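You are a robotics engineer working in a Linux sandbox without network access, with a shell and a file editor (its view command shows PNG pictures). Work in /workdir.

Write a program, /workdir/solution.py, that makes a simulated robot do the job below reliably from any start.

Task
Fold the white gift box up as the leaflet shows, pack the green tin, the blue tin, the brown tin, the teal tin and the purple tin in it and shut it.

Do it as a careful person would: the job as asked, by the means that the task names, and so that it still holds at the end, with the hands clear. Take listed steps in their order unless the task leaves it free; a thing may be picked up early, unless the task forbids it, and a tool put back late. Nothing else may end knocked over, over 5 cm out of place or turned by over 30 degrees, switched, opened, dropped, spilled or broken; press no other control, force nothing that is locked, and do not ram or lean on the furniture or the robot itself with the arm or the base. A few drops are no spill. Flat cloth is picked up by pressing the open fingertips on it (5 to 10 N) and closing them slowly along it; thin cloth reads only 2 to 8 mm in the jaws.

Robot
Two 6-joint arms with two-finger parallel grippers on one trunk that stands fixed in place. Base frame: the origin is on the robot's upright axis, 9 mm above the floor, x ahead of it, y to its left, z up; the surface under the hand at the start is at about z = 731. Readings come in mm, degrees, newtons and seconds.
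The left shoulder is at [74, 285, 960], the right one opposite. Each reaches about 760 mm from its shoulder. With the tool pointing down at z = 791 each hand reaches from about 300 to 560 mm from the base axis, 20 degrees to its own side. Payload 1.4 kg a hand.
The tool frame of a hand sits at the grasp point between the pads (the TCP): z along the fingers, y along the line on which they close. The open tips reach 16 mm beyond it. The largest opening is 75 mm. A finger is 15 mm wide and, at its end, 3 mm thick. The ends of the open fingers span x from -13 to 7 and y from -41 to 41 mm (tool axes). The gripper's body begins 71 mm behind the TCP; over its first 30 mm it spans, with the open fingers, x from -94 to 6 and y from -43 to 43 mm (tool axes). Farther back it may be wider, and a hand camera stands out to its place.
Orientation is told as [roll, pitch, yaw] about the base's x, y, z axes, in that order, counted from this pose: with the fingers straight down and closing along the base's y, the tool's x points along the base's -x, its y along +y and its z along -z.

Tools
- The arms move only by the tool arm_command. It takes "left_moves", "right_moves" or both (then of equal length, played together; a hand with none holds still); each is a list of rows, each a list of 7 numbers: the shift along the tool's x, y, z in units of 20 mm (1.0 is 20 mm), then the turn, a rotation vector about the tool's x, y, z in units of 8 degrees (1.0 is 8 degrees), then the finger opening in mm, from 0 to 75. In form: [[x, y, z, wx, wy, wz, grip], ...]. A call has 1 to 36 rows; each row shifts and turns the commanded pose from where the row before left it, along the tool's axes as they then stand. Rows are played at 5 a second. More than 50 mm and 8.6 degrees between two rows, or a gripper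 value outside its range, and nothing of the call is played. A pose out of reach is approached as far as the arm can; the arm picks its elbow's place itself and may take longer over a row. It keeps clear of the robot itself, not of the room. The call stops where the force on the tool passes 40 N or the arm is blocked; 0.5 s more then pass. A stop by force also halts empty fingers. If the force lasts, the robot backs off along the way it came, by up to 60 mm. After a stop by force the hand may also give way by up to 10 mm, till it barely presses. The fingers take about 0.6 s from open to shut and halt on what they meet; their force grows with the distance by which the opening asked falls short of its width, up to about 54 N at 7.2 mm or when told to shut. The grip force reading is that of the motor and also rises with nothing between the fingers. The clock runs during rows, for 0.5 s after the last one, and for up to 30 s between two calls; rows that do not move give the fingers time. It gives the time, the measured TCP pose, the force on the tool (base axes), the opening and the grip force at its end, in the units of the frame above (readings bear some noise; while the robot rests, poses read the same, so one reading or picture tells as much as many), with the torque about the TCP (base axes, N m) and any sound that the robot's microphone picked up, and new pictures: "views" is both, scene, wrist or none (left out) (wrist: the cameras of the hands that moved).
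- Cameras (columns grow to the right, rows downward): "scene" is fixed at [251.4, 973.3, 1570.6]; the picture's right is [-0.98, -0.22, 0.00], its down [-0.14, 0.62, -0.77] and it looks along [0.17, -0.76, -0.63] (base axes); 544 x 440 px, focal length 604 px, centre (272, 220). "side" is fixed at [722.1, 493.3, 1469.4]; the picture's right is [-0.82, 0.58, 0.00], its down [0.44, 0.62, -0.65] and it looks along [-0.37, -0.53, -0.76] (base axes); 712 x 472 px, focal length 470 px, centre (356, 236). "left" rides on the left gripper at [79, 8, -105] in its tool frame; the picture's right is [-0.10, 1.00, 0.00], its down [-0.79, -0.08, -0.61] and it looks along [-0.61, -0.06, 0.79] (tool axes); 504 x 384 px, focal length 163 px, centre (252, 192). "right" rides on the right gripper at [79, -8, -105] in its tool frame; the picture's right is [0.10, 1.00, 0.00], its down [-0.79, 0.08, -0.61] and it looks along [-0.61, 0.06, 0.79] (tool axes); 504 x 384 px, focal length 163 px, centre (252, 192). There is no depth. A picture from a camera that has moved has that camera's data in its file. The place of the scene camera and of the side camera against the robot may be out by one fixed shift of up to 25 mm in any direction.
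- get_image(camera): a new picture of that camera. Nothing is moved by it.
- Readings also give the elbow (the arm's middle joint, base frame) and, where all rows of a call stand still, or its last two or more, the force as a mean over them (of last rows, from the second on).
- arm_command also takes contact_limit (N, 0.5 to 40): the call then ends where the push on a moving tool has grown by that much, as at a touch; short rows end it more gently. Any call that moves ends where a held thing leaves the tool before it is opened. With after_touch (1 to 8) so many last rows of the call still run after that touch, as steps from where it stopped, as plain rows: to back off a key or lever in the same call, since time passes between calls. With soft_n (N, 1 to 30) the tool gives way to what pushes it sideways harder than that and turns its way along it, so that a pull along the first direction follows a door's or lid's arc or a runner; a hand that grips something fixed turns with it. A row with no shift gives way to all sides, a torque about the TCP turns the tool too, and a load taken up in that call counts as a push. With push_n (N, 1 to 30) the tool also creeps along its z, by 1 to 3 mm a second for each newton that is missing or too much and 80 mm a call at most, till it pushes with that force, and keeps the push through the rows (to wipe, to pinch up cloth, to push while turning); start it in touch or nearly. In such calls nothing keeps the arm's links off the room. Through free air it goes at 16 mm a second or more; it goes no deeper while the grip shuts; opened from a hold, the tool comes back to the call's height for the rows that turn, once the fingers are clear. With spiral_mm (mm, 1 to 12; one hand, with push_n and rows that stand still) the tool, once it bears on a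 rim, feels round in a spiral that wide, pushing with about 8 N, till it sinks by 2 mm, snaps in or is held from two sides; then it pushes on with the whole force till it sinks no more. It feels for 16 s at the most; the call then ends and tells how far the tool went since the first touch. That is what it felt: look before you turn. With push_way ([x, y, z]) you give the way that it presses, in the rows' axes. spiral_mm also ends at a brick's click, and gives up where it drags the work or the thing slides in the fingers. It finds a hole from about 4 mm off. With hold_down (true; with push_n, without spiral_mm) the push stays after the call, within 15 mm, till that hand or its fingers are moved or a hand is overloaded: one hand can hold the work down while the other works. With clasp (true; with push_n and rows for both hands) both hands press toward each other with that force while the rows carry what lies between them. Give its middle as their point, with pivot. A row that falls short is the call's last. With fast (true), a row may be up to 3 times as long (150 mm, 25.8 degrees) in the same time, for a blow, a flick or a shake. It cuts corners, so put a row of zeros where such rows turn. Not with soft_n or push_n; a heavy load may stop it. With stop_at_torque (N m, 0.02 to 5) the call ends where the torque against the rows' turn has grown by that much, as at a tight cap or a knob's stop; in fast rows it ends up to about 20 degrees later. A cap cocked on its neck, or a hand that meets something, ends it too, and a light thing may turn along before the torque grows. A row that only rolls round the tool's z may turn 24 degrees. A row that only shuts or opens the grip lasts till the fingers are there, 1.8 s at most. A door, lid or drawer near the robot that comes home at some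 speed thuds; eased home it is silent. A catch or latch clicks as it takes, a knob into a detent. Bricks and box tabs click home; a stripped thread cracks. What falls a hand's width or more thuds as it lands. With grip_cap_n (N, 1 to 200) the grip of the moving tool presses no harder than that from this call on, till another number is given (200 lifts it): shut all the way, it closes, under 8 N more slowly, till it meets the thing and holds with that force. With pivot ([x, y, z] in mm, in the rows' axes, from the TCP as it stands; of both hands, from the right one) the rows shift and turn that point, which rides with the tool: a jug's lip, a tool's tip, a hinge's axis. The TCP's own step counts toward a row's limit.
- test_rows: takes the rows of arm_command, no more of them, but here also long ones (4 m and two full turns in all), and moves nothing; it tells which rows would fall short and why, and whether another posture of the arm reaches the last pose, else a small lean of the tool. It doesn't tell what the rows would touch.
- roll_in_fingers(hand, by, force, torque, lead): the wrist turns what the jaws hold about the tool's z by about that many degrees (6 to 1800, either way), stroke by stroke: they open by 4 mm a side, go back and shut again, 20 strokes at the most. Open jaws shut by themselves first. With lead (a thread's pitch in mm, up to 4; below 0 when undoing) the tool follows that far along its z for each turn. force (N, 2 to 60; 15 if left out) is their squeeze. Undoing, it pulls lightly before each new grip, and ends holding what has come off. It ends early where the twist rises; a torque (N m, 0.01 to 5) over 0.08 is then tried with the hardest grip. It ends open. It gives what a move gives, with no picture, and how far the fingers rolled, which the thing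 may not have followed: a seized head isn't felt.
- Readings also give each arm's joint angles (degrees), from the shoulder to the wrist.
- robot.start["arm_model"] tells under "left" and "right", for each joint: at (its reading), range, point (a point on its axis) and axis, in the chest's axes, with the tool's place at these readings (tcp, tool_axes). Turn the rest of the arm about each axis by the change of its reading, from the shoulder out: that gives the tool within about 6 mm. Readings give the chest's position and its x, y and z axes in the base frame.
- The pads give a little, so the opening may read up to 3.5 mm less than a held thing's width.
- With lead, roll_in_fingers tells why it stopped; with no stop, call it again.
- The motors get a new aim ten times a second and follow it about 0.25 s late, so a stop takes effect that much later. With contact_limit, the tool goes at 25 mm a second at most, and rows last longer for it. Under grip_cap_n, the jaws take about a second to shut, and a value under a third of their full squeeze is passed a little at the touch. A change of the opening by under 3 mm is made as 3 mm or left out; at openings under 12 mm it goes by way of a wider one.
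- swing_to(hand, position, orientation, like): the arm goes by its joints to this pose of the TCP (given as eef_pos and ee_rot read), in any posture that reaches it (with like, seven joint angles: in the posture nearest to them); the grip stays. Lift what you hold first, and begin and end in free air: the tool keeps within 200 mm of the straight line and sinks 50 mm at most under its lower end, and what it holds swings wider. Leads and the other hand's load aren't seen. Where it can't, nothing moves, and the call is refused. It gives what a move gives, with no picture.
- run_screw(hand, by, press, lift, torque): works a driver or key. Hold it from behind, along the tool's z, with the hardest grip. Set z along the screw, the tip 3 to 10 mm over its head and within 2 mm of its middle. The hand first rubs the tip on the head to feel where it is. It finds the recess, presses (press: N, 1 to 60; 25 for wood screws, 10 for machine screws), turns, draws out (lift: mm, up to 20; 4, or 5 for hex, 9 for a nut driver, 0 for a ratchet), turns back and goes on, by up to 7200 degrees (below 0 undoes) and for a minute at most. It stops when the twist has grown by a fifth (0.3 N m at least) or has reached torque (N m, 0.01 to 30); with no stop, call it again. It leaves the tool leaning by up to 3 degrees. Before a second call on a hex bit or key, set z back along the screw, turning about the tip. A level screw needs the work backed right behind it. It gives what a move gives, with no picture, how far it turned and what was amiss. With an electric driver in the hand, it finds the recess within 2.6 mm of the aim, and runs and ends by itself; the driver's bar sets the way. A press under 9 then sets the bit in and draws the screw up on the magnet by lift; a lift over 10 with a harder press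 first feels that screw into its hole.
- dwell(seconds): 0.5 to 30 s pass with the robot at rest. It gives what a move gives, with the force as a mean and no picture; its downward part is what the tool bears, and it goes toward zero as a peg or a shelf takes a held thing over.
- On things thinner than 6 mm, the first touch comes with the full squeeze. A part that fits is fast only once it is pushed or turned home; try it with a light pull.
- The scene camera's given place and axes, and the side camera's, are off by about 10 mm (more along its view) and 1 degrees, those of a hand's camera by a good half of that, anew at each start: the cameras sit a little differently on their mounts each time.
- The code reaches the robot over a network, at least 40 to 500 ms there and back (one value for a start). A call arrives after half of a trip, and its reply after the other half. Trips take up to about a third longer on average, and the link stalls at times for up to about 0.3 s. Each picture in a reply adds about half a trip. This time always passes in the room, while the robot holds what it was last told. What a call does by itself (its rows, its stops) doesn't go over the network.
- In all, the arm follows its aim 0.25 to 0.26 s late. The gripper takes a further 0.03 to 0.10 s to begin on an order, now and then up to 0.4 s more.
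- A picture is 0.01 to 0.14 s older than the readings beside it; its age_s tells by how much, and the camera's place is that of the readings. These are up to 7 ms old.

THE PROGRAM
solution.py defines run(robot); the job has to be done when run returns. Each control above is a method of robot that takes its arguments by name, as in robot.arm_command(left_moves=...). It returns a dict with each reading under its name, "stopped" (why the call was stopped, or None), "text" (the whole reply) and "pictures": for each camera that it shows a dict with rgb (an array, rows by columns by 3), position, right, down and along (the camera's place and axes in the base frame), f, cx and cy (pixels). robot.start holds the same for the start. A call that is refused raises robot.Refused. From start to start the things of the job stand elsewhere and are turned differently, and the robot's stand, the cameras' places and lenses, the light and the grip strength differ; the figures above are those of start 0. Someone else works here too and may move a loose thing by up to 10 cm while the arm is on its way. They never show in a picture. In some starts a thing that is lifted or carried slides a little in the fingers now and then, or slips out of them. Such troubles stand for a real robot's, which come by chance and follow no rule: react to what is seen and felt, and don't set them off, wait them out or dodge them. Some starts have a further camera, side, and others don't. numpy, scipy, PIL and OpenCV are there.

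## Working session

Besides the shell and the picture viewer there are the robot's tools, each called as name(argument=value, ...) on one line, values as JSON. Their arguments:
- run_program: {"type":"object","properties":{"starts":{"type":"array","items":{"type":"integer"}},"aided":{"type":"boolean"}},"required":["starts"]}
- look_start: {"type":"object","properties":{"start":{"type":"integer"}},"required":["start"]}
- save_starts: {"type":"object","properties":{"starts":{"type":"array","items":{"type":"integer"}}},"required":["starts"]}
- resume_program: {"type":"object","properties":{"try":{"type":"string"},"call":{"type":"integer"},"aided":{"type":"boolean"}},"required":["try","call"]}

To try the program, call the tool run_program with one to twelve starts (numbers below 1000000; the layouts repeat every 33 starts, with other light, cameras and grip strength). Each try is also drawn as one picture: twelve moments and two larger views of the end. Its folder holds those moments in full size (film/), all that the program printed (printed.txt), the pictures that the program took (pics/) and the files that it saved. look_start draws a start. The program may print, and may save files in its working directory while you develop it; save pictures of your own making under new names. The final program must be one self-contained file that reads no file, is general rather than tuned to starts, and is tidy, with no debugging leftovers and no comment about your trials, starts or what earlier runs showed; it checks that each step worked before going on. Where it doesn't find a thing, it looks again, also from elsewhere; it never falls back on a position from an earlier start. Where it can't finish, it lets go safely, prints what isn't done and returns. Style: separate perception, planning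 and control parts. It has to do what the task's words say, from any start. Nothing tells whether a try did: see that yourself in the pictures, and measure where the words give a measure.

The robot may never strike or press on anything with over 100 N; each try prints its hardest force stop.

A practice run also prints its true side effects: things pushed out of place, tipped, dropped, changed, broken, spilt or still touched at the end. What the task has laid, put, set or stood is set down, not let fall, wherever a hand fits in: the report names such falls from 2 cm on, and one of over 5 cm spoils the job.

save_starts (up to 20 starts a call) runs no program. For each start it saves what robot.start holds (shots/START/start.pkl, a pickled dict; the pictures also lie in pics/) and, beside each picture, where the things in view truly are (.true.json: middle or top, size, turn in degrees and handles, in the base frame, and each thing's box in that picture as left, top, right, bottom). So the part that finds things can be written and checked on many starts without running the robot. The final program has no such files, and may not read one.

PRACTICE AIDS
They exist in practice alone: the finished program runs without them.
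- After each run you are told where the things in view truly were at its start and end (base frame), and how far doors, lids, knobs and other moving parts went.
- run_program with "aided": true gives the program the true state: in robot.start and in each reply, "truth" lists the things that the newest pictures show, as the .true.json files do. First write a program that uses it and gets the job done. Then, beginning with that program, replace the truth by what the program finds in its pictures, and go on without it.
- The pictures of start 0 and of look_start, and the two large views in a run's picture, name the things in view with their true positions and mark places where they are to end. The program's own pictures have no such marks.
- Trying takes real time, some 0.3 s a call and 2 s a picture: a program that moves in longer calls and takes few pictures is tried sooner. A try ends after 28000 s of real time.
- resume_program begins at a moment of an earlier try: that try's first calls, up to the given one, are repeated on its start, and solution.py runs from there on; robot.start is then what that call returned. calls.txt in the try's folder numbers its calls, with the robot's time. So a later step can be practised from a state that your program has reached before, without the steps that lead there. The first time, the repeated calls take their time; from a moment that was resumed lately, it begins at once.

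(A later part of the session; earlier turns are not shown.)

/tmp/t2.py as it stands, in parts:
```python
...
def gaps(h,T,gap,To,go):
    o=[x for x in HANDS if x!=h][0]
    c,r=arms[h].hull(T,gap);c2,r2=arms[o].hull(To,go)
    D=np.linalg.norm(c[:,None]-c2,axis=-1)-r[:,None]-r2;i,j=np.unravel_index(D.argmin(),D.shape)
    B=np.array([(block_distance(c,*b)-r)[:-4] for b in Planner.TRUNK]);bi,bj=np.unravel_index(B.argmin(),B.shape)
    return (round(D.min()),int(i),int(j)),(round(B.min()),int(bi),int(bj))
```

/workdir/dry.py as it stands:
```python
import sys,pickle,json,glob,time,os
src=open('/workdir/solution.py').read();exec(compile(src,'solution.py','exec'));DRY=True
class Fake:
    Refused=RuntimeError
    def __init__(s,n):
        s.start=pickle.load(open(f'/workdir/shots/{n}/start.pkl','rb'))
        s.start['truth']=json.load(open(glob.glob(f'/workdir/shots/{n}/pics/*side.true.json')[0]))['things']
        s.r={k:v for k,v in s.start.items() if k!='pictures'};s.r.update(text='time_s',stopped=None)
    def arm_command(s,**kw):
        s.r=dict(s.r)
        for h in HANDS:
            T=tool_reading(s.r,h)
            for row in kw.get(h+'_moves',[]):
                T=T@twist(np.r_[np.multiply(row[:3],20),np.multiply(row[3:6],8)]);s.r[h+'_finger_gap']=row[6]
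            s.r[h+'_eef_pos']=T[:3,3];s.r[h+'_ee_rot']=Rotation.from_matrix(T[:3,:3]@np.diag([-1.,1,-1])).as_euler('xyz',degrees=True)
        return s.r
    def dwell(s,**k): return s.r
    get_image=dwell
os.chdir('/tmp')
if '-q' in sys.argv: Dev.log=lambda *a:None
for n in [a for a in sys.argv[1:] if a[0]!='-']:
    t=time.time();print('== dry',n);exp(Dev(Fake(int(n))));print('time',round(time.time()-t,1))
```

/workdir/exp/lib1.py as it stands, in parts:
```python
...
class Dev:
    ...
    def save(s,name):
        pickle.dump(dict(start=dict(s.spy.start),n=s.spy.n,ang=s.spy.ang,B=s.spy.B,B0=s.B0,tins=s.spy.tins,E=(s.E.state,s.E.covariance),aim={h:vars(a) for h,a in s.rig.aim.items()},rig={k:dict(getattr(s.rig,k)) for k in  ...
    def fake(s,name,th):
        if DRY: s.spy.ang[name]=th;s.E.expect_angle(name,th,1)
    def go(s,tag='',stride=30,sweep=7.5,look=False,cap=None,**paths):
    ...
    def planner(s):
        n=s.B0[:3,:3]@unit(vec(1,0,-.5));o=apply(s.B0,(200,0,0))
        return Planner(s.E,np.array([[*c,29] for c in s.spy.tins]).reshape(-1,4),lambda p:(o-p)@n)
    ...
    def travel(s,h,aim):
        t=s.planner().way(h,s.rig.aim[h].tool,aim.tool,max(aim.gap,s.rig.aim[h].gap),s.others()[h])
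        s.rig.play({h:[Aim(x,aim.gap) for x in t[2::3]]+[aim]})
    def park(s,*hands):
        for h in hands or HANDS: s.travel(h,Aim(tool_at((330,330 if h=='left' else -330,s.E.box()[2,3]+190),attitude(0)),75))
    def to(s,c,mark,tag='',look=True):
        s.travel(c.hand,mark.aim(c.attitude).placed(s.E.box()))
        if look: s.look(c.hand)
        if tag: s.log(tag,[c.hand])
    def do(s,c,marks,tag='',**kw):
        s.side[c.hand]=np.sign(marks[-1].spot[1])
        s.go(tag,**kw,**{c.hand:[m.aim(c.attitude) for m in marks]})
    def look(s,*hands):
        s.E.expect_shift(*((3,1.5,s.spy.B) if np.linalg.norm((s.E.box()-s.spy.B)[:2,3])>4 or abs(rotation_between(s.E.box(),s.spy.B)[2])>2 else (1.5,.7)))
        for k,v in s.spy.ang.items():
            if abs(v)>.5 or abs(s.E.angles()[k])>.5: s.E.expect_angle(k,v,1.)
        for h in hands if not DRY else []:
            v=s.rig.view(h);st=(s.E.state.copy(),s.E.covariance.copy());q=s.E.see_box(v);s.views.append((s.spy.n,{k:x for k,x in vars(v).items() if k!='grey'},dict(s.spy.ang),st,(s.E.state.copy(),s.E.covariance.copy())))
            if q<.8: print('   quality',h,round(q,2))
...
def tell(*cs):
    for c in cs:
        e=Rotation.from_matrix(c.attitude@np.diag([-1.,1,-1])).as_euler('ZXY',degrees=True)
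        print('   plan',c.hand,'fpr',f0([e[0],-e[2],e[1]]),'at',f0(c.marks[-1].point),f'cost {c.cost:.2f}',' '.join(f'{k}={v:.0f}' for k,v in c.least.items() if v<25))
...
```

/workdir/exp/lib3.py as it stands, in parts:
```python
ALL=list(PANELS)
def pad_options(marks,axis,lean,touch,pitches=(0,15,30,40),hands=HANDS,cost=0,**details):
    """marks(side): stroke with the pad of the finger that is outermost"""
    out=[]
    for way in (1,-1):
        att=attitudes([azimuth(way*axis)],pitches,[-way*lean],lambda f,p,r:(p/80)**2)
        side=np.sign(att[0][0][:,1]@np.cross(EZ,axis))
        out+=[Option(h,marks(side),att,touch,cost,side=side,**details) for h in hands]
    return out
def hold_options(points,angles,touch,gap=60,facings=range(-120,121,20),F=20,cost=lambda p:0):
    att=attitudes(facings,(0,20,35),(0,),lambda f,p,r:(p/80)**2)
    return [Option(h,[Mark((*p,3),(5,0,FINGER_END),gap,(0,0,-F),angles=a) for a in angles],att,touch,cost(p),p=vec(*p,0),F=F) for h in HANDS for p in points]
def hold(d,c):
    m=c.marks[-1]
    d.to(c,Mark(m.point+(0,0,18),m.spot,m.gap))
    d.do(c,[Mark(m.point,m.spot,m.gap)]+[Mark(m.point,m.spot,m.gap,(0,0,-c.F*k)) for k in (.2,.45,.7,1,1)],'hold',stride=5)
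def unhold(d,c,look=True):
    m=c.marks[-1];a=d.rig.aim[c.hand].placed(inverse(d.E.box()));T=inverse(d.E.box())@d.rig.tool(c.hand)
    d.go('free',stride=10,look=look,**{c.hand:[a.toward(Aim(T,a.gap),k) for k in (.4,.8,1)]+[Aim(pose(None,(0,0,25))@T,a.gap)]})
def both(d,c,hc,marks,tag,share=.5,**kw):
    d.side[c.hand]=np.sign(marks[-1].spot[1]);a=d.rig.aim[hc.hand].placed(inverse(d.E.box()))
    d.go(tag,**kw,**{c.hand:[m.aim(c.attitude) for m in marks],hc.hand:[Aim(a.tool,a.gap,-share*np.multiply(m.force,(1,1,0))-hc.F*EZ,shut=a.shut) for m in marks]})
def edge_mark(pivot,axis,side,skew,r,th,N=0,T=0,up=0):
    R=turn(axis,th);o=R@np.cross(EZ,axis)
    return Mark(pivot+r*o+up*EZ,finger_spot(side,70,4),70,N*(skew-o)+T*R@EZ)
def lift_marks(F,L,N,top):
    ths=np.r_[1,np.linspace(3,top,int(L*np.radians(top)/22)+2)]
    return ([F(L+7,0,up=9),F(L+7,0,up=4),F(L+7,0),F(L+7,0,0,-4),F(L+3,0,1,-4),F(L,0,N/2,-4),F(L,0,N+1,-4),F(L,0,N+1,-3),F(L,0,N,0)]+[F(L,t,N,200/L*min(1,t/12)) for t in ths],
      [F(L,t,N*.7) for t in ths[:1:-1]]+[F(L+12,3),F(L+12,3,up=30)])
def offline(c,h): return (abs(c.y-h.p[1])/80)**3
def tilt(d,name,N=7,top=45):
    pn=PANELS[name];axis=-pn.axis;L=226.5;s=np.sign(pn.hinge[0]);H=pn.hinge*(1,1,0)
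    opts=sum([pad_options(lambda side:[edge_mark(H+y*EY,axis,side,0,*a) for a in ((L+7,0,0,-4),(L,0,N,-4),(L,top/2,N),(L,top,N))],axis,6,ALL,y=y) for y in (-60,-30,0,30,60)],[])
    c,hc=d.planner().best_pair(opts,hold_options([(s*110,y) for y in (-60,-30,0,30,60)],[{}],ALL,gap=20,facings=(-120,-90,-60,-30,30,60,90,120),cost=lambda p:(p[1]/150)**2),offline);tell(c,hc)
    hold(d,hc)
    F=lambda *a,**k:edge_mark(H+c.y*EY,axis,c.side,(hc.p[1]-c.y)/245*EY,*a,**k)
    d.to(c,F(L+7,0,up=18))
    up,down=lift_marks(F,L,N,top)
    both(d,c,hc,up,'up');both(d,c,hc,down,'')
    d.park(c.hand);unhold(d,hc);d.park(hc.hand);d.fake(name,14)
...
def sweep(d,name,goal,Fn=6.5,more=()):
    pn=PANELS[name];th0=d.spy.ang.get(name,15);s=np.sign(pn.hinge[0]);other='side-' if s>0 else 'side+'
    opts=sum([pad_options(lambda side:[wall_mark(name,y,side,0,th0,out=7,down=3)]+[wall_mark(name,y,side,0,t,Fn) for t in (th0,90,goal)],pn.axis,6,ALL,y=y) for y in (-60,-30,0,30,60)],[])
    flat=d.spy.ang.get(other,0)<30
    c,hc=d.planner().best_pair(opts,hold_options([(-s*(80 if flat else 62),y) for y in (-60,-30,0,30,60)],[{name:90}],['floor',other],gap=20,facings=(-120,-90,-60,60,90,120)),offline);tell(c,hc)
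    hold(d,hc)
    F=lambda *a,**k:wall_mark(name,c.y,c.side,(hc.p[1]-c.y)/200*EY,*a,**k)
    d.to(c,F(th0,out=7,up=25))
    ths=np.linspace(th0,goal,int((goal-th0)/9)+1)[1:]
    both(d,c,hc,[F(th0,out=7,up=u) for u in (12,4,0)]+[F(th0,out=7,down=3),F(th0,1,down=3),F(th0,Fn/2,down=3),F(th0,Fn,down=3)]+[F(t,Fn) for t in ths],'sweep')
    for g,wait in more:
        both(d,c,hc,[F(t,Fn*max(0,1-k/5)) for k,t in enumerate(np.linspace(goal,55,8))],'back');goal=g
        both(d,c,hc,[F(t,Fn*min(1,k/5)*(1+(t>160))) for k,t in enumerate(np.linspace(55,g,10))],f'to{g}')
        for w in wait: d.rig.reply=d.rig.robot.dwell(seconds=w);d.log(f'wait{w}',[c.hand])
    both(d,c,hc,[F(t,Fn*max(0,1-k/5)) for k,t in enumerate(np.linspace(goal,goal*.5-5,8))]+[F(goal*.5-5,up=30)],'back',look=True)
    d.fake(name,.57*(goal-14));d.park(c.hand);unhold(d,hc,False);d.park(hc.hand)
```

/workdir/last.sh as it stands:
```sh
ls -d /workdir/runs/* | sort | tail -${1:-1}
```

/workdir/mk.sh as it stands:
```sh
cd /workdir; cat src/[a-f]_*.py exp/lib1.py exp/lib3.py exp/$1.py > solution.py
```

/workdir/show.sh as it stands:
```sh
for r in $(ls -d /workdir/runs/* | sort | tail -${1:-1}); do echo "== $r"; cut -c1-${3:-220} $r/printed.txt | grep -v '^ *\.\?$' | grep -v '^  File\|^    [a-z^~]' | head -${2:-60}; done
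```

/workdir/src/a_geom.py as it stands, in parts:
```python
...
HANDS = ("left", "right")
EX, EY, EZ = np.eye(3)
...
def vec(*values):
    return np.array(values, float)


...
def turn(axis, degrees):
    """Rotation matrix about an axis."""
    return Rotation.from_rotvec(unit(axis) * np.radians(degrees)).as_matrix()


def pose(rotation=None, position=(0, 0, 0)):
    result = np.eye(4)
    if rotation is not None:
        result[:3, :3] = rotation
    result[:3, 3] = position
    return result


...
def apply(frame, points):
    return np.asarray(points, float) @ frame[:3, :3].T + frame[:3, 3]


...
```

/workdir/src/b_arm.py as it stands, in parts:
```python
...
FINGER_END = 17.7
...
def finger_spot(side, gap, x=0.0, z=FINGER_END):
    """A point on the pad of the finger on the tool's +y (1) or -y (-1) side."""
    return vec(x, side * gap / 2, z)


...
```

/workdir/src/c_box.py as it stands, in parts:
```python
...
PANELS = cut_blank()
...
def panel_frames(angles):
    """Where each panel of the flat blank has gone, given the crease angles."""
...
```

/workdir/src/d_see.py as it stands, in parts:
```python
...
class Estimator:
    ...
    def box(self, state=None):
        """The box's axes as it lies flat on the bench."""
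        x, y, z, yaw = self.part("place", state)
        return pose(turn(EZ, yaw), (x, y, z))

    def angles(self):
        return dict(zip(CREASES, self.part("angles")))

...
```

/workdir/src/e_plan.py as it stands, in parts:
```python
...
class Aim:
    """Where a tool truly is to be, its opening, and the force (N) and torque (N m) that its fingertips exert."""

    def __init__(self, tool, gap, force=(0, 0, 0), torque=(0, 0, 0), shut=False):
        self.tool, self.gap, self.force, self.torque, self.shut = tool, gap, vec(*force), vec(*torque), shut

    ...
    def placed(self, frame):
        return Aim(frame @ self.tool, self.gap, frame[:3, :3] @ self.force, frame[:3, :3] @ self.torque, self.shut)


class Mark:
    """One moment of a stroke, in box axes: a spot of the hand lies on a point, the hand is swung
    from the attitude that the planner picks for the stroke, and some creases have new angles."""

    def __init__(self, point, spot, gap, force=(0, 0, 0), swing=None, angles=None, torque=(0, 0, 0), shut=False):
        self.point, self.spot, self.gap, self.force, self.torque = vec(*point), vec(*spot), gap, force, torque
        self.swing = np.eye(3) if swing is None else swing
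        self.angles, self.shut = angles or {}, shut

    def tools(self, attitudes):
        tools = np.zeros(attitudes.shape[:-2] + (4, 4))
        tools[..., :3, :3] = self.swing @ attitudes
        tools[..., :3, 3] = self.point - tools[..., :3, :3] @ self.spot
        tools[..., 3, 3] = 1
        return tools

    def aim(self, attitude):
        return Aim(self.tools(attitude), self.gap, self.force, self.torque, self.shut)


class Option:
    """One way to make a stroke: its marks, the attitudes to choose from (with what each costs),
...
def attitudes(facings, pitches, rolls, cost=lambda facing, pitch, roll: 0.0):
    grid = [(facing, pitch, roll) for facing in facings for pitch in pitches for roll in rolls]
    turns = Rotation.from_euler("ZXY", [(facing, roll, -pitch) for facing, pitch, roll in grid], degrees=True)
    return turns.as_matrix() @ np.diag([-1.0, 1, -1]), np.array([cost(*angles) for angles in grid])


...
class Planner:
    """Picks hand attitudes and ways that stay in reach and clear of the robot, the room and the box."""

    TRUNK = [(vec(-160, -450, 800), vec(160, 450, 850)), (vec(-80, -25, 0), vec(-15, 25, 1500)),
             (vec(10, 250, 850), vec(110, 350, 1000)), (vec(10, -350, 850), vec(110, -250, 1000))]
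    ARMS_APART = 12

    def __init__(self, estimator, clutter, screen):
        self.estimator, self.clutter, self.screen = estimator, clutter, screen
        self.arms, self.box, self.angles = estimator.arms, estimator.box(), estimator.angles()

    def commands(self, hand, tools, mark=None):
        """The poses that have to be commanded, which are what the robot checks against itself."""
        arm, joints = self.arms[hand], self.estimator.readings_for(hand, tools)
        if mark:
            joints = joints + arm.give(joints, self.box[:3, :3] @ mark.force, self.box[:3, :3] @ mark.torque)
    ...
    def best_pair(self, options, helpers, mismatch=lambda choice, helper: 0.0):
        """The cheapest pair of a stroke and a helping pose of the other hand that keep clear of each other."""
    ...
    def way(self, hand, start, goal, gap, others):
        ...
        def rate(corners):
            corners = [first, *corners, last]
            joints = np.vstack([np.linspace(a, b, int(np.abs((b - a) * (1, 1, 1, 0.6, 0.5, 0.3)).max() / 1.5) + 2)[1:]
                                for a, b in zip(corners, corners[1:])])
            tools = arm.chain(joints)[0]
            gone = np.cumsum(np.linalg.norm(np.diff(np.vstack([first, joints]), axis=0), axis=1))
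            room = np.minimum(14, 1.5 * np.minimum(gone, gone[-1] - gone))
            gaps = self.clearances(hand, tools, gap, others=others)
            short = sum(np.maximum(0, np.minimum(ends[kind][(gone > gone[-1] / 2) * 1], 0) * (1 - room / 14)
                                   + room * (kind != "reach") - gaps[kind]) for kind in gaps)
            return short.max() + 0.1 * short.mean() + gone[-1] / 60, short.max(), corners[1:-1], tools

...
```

resume_program(try="runs/035_start5", call=51, aided=true)

```text
start 5: the program ran to its end; ended at 452 s after 47 calls; force stops 0; side effects: none; picture: runs/036_start5/film.png
truly, at the start (base frame, mm): white gift box middle [378.0, 47.0, 739.0], turned -2.0 degrees; tin middle [264.0, -175.0, 750.0], turned 125.0 degrees; white gift box inside top [378.0, 49.0, 740.0], turned -2.0 degrees; tin middle [385.0, -234.0, 750.0], turned 14.0 degrees; tin middle [685.0, -129.0, 750.0], turned 140.0 degrees; tin middle [490.0, -208.0, 750.0], turned -169.0 degrees; tin middle [610.0, -216.0, 750.0], turned -102.0 degrees; white gift box left side middle [265.0, 51.0, 739.0], turned to 0.0 degrees (shut 90.0, open 0.0); white gift box left front ear middle [262.0, -69.0, 739.0], turned to 0.0 degrees (shut 90.0, open 0.0); white gift box left back ear middle [269.0, 169.0, 739.0], turned to 0.0 degrees (shut 90.0, open 0.0); white gift box front wall middle [375.0, -71.0, 739.0], turned to -0.0 degrees (shut 90.0, open 0.0); white gift box inner wall middle [373.0, -120.0, 739.0], turned to 0.0 degrees (shut 90.0, open 0.0); white gift box wall top middle [374.0, -96.0, 739.0], turned to 0.0 degrees (shut 90.0, open 0.0); white gift box back wall middle [382.0, 166.0, 739.0], turned to -0.0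 degrees (shut 90.0, open 0.0); white gift box right side middle [491.0, 44.0, 739.0], turned to 0.0 degrees (shut 90.0, open 0.0); driftwood stick middle [289.0, -392.0, 746.0], turned -97.0 degrees
truly, at the end (base frame, mm): white gift box middle [339.0, 53.0, 739.0], turned -9.0 degrees; tin middle [264.0, -175.0, 750.0], turned 125.0 degrees; white gift box inside top [339.0, 55.0, 740.0], turned -9.0 degrees; tin middle [385.0, -234.0, 750.0], turned 14.0 degrees; tin middle [685.0, -129.0, 750.0], turned 140.0 degrees; tin middle [490.0, -208.0, 750.0], turned -169.0 degrees; tin middle [610.0, -216.0, 750.0], turned -102.0 degrees; driftwood stick middle [289.0, -392.0, 746.0], turned -97.0 degrees; white gift box left lid wing middle [273.0, 301.0, 739.0], turned to 1.3 degrees (shut 90.0, open 0.0); driftwood stick middle [347.0, -411.0, 746.0], turned -96.0 degrees; white gift box lid middle [375.0, 282.0, 739.0], turned to 0.0 degrees (shut 90.0, open 0.0); driftwood stick middle [409.0, -390.0, 746.0], turned -92.0 degrees; white gift box lid flap middle [392.0, 389.0, 739.0], turned to 0.0 degrees (shut 90.0, open 0.0); white gift box left back ear middle [255.0, 186.0, 756.0], turned to -0.8 degrees (shut 90.0, open 0.0); driftwood stick middle [467.0, -428.0, 746.0], turned -100.0 degrees; white gift box right lid wing middle [478.0, 269.0, 739.0], turned to 1.3 degrees (shut 90.0, open 0.0)
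truly, parts that move: white gift box left side turns from 90 (shut) to 0 (open) degrees: 0 at the start, -0.1 to 138.4 on the way, 54.7 at the end; white gift box left front ear turns from 90 (shut) to 0 (open) degrees: 0 at the start, -0.9 to 0 on the way, -0.8 at the end; white gift box left back ear turns from 90 (shut) to 0 (open) degrees: 0 at the start, -6.5 to 1.1 on the way, -0.8 at the end; white gift box front wall turns from 90 (shut) to 0 (open) degrees: -0 at the start, -0 to 1.5 on the way, 0 at the end; white gift box inner wall turns from 90 (shut) to 0 (open) degrees: 0 at the start, 0 to 0 on the way, -0 at the end; white gift box wall top turns from 90 (shut) to 0 (open) degrees: 0 at the start, 0 to 0 on the way, -0 at the end; white gift box back wall turns from 90 (shut) to 0 (open) degrees: -0 at the start, -0 to 12.2 on the way, -0 at the end; white gift box right side turns from 90 (shut) to 0 (open) degrees: 0 at the start, 0 to 137.8 on the way, 82.2 at the end
                                                                                                                                                                                                                                                                                                                                                                                                                                                                                                                                                                                                                                                                                                                                                                                                                                                                                                                                                                                                                                                                                                                                                                                                                                                                                                                                                                                                                                                   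                                                                                                                                                                                                                                                                                                                                                                                                                                                                                                                                                                                                                                                                                                                                                                                                                                                                                                                                                                                                                                                                                                                                               .
```

```bash
cd /workdir; ./show.sh 1; tail -2 $(./last.sh)/calls.txt
```

```text
== /workdir/runs/036_start5
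   plan left fpr [90 -0 6] at [68 60 23] cost 0.28 reach=8 other arm=15
   plan right fpr [60 35 0] at [-62 30 3] cost 0.55 box=6 trunk=18
   quality right 0.78
54 hold | r aim[-60 34 6] at[-64 33 6] F[-1 -2 24] g20.5/0 [380 47 739 -2 0] 
57 sweep | l aim[68 64 23] at[71 65 24] F[4 1 5] g25.1/2 [380 47 739 -2 0] side+=135
58 back | l aim[117 64 26] at[118 63 26] F[0 -0 -1] g47.9/0 [380 47 739 -2 0] side+=74
59 to140 | l aim[69 64 23] at[69 64 26] F[4 2 8] g25.4/1 [380 47 739 -2 0] side+=137 back ear+=-4
60 back | l aim[118 64 26] at[117 64 27] F[0 -0 -0] g48.5/0 [380 47 739 -2 0] side+=78 back ear+=-1
61 to140 | l aim[68 64 23] at[68 65 26] F[4 2 7] g25.1/1 [380 47 739 -2 0] side+=137 back ear+=-4
62 back | l aim[118 64 26] at[117 64 25] F[0 -0 -0] g48.2/0 [380 47 739 -2 0] side+=79 back ear+=-1
63 to140 | l aim[68 64 23] at[68 64 27] F[4 1 6] g25.1/1 [380 47 739 -2 0] side+=136 back ear+=-4
64 wait30 | l aim[68 64 23] at[68 64 27] F[4 1 6] g25.1/1 [380 47 739 -2 0] 
65 back | l aim[117 64 26] at[117 64 27] F[0 -0 -0] g47.9/0 [380 47 739 -2 0] side+=81 back ear+=-1
66 to140 | l aim[69 64 23] at[66 66 28] F[4 2 8] g25.4/0 [380 47 739 -2 0] side+=138 back ear+=-6
67 wait30 | l aim[69 64 23] at[66 66 28] F[4 2 9] g25.4/1 [380 47 739 -2 0] 
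68 back | l aim[118 64 26] at[117 64 26] F[0 -0 -1] g48.2/0 [380 47 739 -2 0] side+=82 back ear+=-1
69 to140 | l aim[68 64 23] at[68 64 27] F[4 1 6] g25.1/1 [380 47 739 -2 0] side+=137 back ear+=-5
70 wait30 | l aim[69 64 23] at[68 64 27] F[4 1 6] g25.4/1 [380 47 739 -2 0] 
71 wait30 | l aim[69 64 23] at[68 64 27] F[4 1 6] g25.4/2 [380 47 739 -2 0] 
72 wait30 | l aim[69 64 23] at[68 64 27] F[4 1 6] g25.4/1 [380 47 739 -2 0] 
73 wait30 | l aim[69 64 23] at[68 64 27] F[4 1 6] g25.4/2 [380 47 739 -2 0] 
   quality right 0.78
76 back | l aim[111 64 59] at[108 63 54] F[0 -2 -5] g42.2/0 [380 47 739 -2 0] side+=82 back ear+=-1
78 free | r aim[-64 35 32] at[-65 38 30] F[1 1 -3] g20.5/0 [380 48 739 -2 0] 
   plan left fpr [-90 40 6] at [-68 30 23] cost 0.30 other arm=4
   plan right fpr [60 20 0] at [62 -30 3] cost 0.08 box=17
83 hold | r aim[64 -26 5] at[69 -23 6] F[0 -0 20] g20.5/2 [343 53 739 -8 0] side+=89
86 sweep | l aim[-69 27 25] at[-41 24 30] F[1 -1 -2] g25.1/0 [343 53 739 -8 0] 
87 back | l aim[-118 27 28] at[-108 25 31] F[1 1 2] g48.2/0 [343 53 739 -8 0] side-=48
88 to158 | l aim[-63 27 17] at[-54 31 14] F[1 -0 -1] g25.1/0 [343 53 739 -8 0] side-=55
89 back | l aim[-118 27 28] at[-108 27 29] F[1 1 2] g47.9/0 [343 53 739 -8 0] side-=45
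90 to175 | l aim[-61 27 8] at[-52 31 8] F[1 3 9] g25.1/0 [343 53 739 -8 0] side-=55
91 back | l aim[-118 27 28] at[-108 27 31] F[-0 2 5] g48.5/0 [343 53 739 -8 0] side-=46
92 to180 | l aim[-60 27 6] at[-57 32 8] F[-0 6 15] g25.1/0 [343 53 739 -8 0] side-=55
95 back | l aim[-98 27 65] at[-96 27 67] F[0 -0 -1] g28.4/0 [343 53 739 -8 0] 
97 free | r aim[92 -20 30] at[92 -20 29] F[0 1 -2] g20.1/0 [339 53 739 -9 0] side+=82
CKPT sides 98
97 447.3 s arm_command
98 452.2 s arm_command
```

```bash
cd /workdir; python3 - <<'E'
p='src/e_plan.py';s=open(p).read()
s=s.replace("room = np.minimum(14, 1.5 * np.minimum(gone, gone[-1] - gone))","share = np.minimum(1, np.minimum(gone, gone[-1] - gone) / 14)")
a=s.index("            short = sum(np.maximum(0, np.minimum(ends");b=s.index("            return short.max()")
s=s[:a]+'''            nearer_end = (gone > gone[-1] / 2).astype(int)
            short = sum(np.maximum(0, room - (1 - share) * np.maximum(0, room + 2 - ends[kind][nearer_end]) - gaps[kind])
                        for kind, room in self.TRAVEL_ROOM.items())
'''+s[b:]
s=s.replace("    ARMS_APART = 12\n","""    ARMS_APART = 12
    TRAVEL_ROOM = {"reach": 0, "box": 26, "bench": 26, "trunk": 6, "things": 22, "screen": 16, "other arm": 10}
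""")
s=s.replace("torque=(0, 0, 0), shut=False):\n        self.point,","torque=(0, 0, 0), shut=False,\n                 against=None):\n        self.point,")
s=s.replace("self.angles, self.shut = angles or {}, shut","self.angles, self.shut, self.against = angles or {}, shut, against")
s=s.replace("""        tools[..., 3, 3] = 1
        return tools""","""        tools[..., 3, 3] = 1
        if self.against is not None:
            bulge = (self.against @ tools[..., :3, :3] @ (self.SHUT_TIPS - self.spot).T).max(-1)
            tools[..., :3, 3] -= bulge[..., None] * self.against
        return tools""")
s=s.replace('''and some creases have new angles."""
''','''and some creases have new angles."""

    SHUT_TIPS = np.array([(x, side * y, z) for side in (1, -1)
                          for x, y, z in ((5.7, 2, FINGER_END), (-8, 2, FINGER_END), (6.5, 4.5, 0), (-20, 4.5, 0))])
''')
open(p,'w').write(s)
p='exp/lib1.py';s=open(p).read()
a=s.index("    def to(s,");b=s.index("    def do(s,")
s=s[:a]+'''    def to(s,c,mark,tag='',top=75):
        a=mark.aim(c.attitude);a=Aim(pose(None,(0,0,max(0,top-mark.point[2])))@a.tool,a.gap)
        s.travel(c.hand,a.placed(s.E.box()));B=s.E.box();s.look(c.hand)
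        if np.linalg.norm(apply(B,mark.point)-apply(s.E.box(),mark.point))>8: s.go(look=True,**{c.hand:a})
        s.do(c,[mark],tag,stride=15)
    def wait(s,t): s.rig.reply=s.rig.robot.dwell(seconds=t)
'''+s[b:]
open(p,'w').write(s)
p='exp/lib3.py';s=open(p).read()
a=s.index("    for g,wait in more");b=s.index("    both(d,c,hc,[F(t,Fn*max(0,1-k/5)) for k,t in enumerate(np.linspace(goal,goal*.5-5")
s=s[:a]+"    d.wait(12)\n"+s[b:]
s=s.replace("[F(goal*.5-5,up=30)]","[F(goal*.5-5,up=45)]").replace("pose(None,(0,0,25))@T","pose(None,(0,0,72))@T").replace("d.go('free',stride=10","d.go('',stride=15").replace(".57*(goal-14)",".6*goal-3")
s=s.replace("F(L+12,3,up=30)","F(L+12,3,up=45)")
s=s.replace("both(d,c,hc,up,'up');","both(d,c,hc,up,'up');d.wait(4);")
s+='''
def ear_mark(d,name,th,F=0,out=0,up=0,r=38):
    pn=PANELS[name];fr=panel_frames({pn.parent:d.E.angles()[pn.parent],name:th})[name];n=fr[:3,2]
    p=apply(fr,pn.hinge+r*np.cross(EZ,pn.axis)-1.5*EZ);p[2]=22+up
    return Mark(p-out*n,(-1,0,FINGER_END),0,F*n,angles={name:th},against=n)
def ears(d,names,goal=140):
    att=attitudes(range(-160,161,20),(0,20),(-15,0,15),lambda f,p,r:(p/80)**2+(r/50)**2);s=np.sign(PANELS[names[0]].hinge[1])
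    opts=[Option(h,[ear_mark(d,n,t,out=6*(t==0)) for n in names for t in (0,70,goal)],att,ALL) for h in HANDS]
    c,hc=d.planner().best_pair(opts,hold_options([(0,-s*y) for y in (30,60,115,160)],[{}],['floor','front','back','lid','rim','inner'],gap=60,cost=lambda p:abs(p[1])/600));tell(c,hc)
    hold(d,hc)
    for n in names:
        F=lambda *a,**k:ear_mark(d,n,*a,**k)
        d.to(c,F(0,out=8));both(d,c,hc,[F(t,1) for t in np.linspace(0,goal,12)],'ear');d.wait(8)
        both(d,c,hc,[F(t) for t in np.linspace(goal,65,6)]+[F(65,up=55)],'back',look=True);d.fake(n,80)
    d.park(c.hand);unhold(d,hc,False);d.park(hc.hand)
def chain_mark(pivot,axis,L,side,th,F=0,out=0,up=0,down=0,name=None):
    o=np.cross(EZ,axis);p=pivot+turn(axis,th)@(L*o-1.5*EZ)-np.interp(th,(20,80),(14,55))*EZ;p[2]=max(p[2],0)
    return Mark(p+out*o+up*EZ,finger_spot(side,70,4),70,F*turn(axis,max(th,75))@EZ-down*EZ,angles={name:th})
def hem_mark(O,I,F=0,shut=False,**angles):
    O,I=vec(0,O[0]-96.5,O[1]),vec(0,I[0]-96.5,I[1]);j=I-O
    return Mark((O+I)/2,(-1,0,FINGER_END),np.linalg.norm(j),vec(0,*F) if F else (0,0,0),turn(EX,np.degrees(np.arctan2(j[2],j[1]))),angles,shut=shut)
def hem_at(al,F=None,r=33):
    s,c=np.sin(np.radians(al)),np.cos(np.radians(al));I=vec(min(6.8,al/15)+r*s-1.5*c,45+r*c+1.5*s)
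    return hem_mark((-2.5,min(35,I[1])),I,F,front=90,rim=min(al,90),inner=max(al-90,0))
def front(d,N=10):
    pn=PANELS['front'];H=pn.hinge*(1,1,0);L=90.5
    opts=pad_options(lambda side:[edge_mark(H,pn.axis,side,0,*a) for a in ((L+7,0,0,-4),(L,0,N,-4))]+[chain_mark(H,pn.axis,L,side,90,3,name='front')],pn.axis,6,ALL,pitches=(0,15))
    c,hc=d.planner().best_pair(opts,hold_options([(0,y) for y in (30,60,118,160)],[{}],['floor','back','lid'],gap=60,F=25,cost=lambda p:abs(p[1])/1000));tell(c,hc)
    hold(d,hc)
    F=lambda *a,**k:edge_mark(H,pn.axis,c.side,0,*a,**k)
    d.to(c,F(L+7,0,up=18));up,down=lift_marks(F,L,N,45)
    both(d,c,hc,up,'up');d.wait(4);both(d,c,hc,down[:-2]+[F(L+15,10)],'down',look=True);d.fake('front',15)
    th0=d.spy.ang['front'];assert th0>6
    F=lambda *a,**k:chain_mark(H,pn.axis,L,c.side,*a,name='front',**k)
    both(d,c,hc,[F(th0,out=12),F(th0,out=4)]+[F(t,3) for t in np.linspace(th0,90,9)],'raise');d.wait(4)
    both(d,c,hc,[F(t) for t in (80,65,50,35)]+[F(35,up=70)],'back',look=True);d.fake('front',50)
    return c,hc
'''
open(p,'w').write(s)
E
cat > exp/e20.py <<'E'
RESUME=('035_start5','sides')
def exp(d):
    sweep(d,'side+',155);sweep(d,'side-',155);d.save('sides')
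    ears(d,['front ear+','front ear-']);ears(d,['back ear+','back ear-']);d.save('ears')
    c,hc=front(d);d.park(c.hand);unhold(d,hc);d.park(hc.hand);d.save('front')
E
./mk.sh e20; python3 dry.py -q 5
```

```text
== dry 5
   plan left fpr [90 -0 6] at [64 60 16] cost 0.29 reach=7 other arm=15
   plan right fpr [60 35 0] at [-62 30 3] cost 0.55 box=6 trunk=18
   plan right fpr [90 40 -6] at [-64 -60 16] cost 0.35 things=21 other arm=6
   plan left fpr [-60 20 0] at [62 0 3] cost 0.09 box=14
CKPT sides 74
   plan right fpr [80 -0 0] at [-66 -65 22] cost 0.05 reach=24
   plan left fpr [40 -0 0] at [0 160 3] cost 0.27 
   plan left fpr [-80 -0 0] at [-66 65 22] cost 0.02 
   plan right fpr [-20 -0 0] at [0 -160 3] cost 0.27 box=20
CKPT ears 106
   plan right fpr [-0 -0 6] at [0 -98 36] cost 0.43 box=3
   plan left fpr [40 -0 0] at [0 160 3] cost 0.16 
CKPT front 120
time 2.6
```

```bash
cd /workdir && ls && wc -l src/*.py exp/lib*.py && cat mk.sh show.sh last.sh dry.py
```

```text
data
dev.py
dry.py
exp
last.sh
mk.sh
mont.py
pics
runs
shots
show.sh
solution.py
src
start0
v
   93 src/a_geom.py
  153 src/b_arm.py
   65 src/c_box.py
  365 src/d_see.py
  225 src/e_plan.py
  102 src/f_ctl.py
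   57 exp/lib0.py
  119 exp/lib1.py
   79 exp/lib2.py
   95 exp/lib3.py
 1353 total
cd /workdir; cat src/[a-f]_*.py exp/lib1.py exp/lib3.py exp/$1.py > solution.py
for r in $(ls -d /workdir/runs/* | sort | tail -${1:-1}); do echo "== $r"; cut -c1-${3:-220} $r/printed.txt | grep -v '^ *\.\?$' | grep -v '^  File\|^    [a-z^~]' | head -${2:-60}; done
ls -d /workdir/runs/* | sort | tail -${1:-1}
import sys,pickle,json,glob,time,os
src=open('/workdir/solution.py').read();exec(compile(src,'solution.py','exec'));DRY=True
class Fake:
    Refused=RuntimeError
    def __init__(s,n):
        s.start=pickle.load(open(f'/workdir/shots/{n}/start.pkl','rb'))
        s.start['truth']=json.load(open(glob.glob(f'/workdir/shots/{n}/pics/*side.true.json')[0]))['things']
        s.r={k:v for k,v in s.start.items() if k!='pictures'};s.r.update(text='time_s',stopped=None)
    def arm_command(s,**kw):
        s.r=dict(s.r)
        for h in HANDS:
            T=tool_reading(s.r,h)
            for row in kw.get(h+'_moves',[]):
                T=T@twist(np.r_[np.multiply(row[:3],20),np.multiply(row[3:6],8)]);s.r[h+'_finger_gap']=row[6]
            s.r[h+'_eef_pos']=T[:3,3];s.r[h+'_ee_rot']=Rotation.from_matrix(T[:3,:3]@np.diag([-1.,1,-1])).as_euler('xyz',degrees=True)
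        return s.r
    def dwell(s,**k): return s.r
    get_image=dwell
os.chdir('/tmp')
if '-q' in sys.argv: Dev.log=lambda *a:None
for n in [a for a in sys.argv[1:] if a[0]!='-']:
    t=time.time();print('== dry',n);exp(Dev(Fake(int(n))));print('time',round(time.time()-t,1))
```

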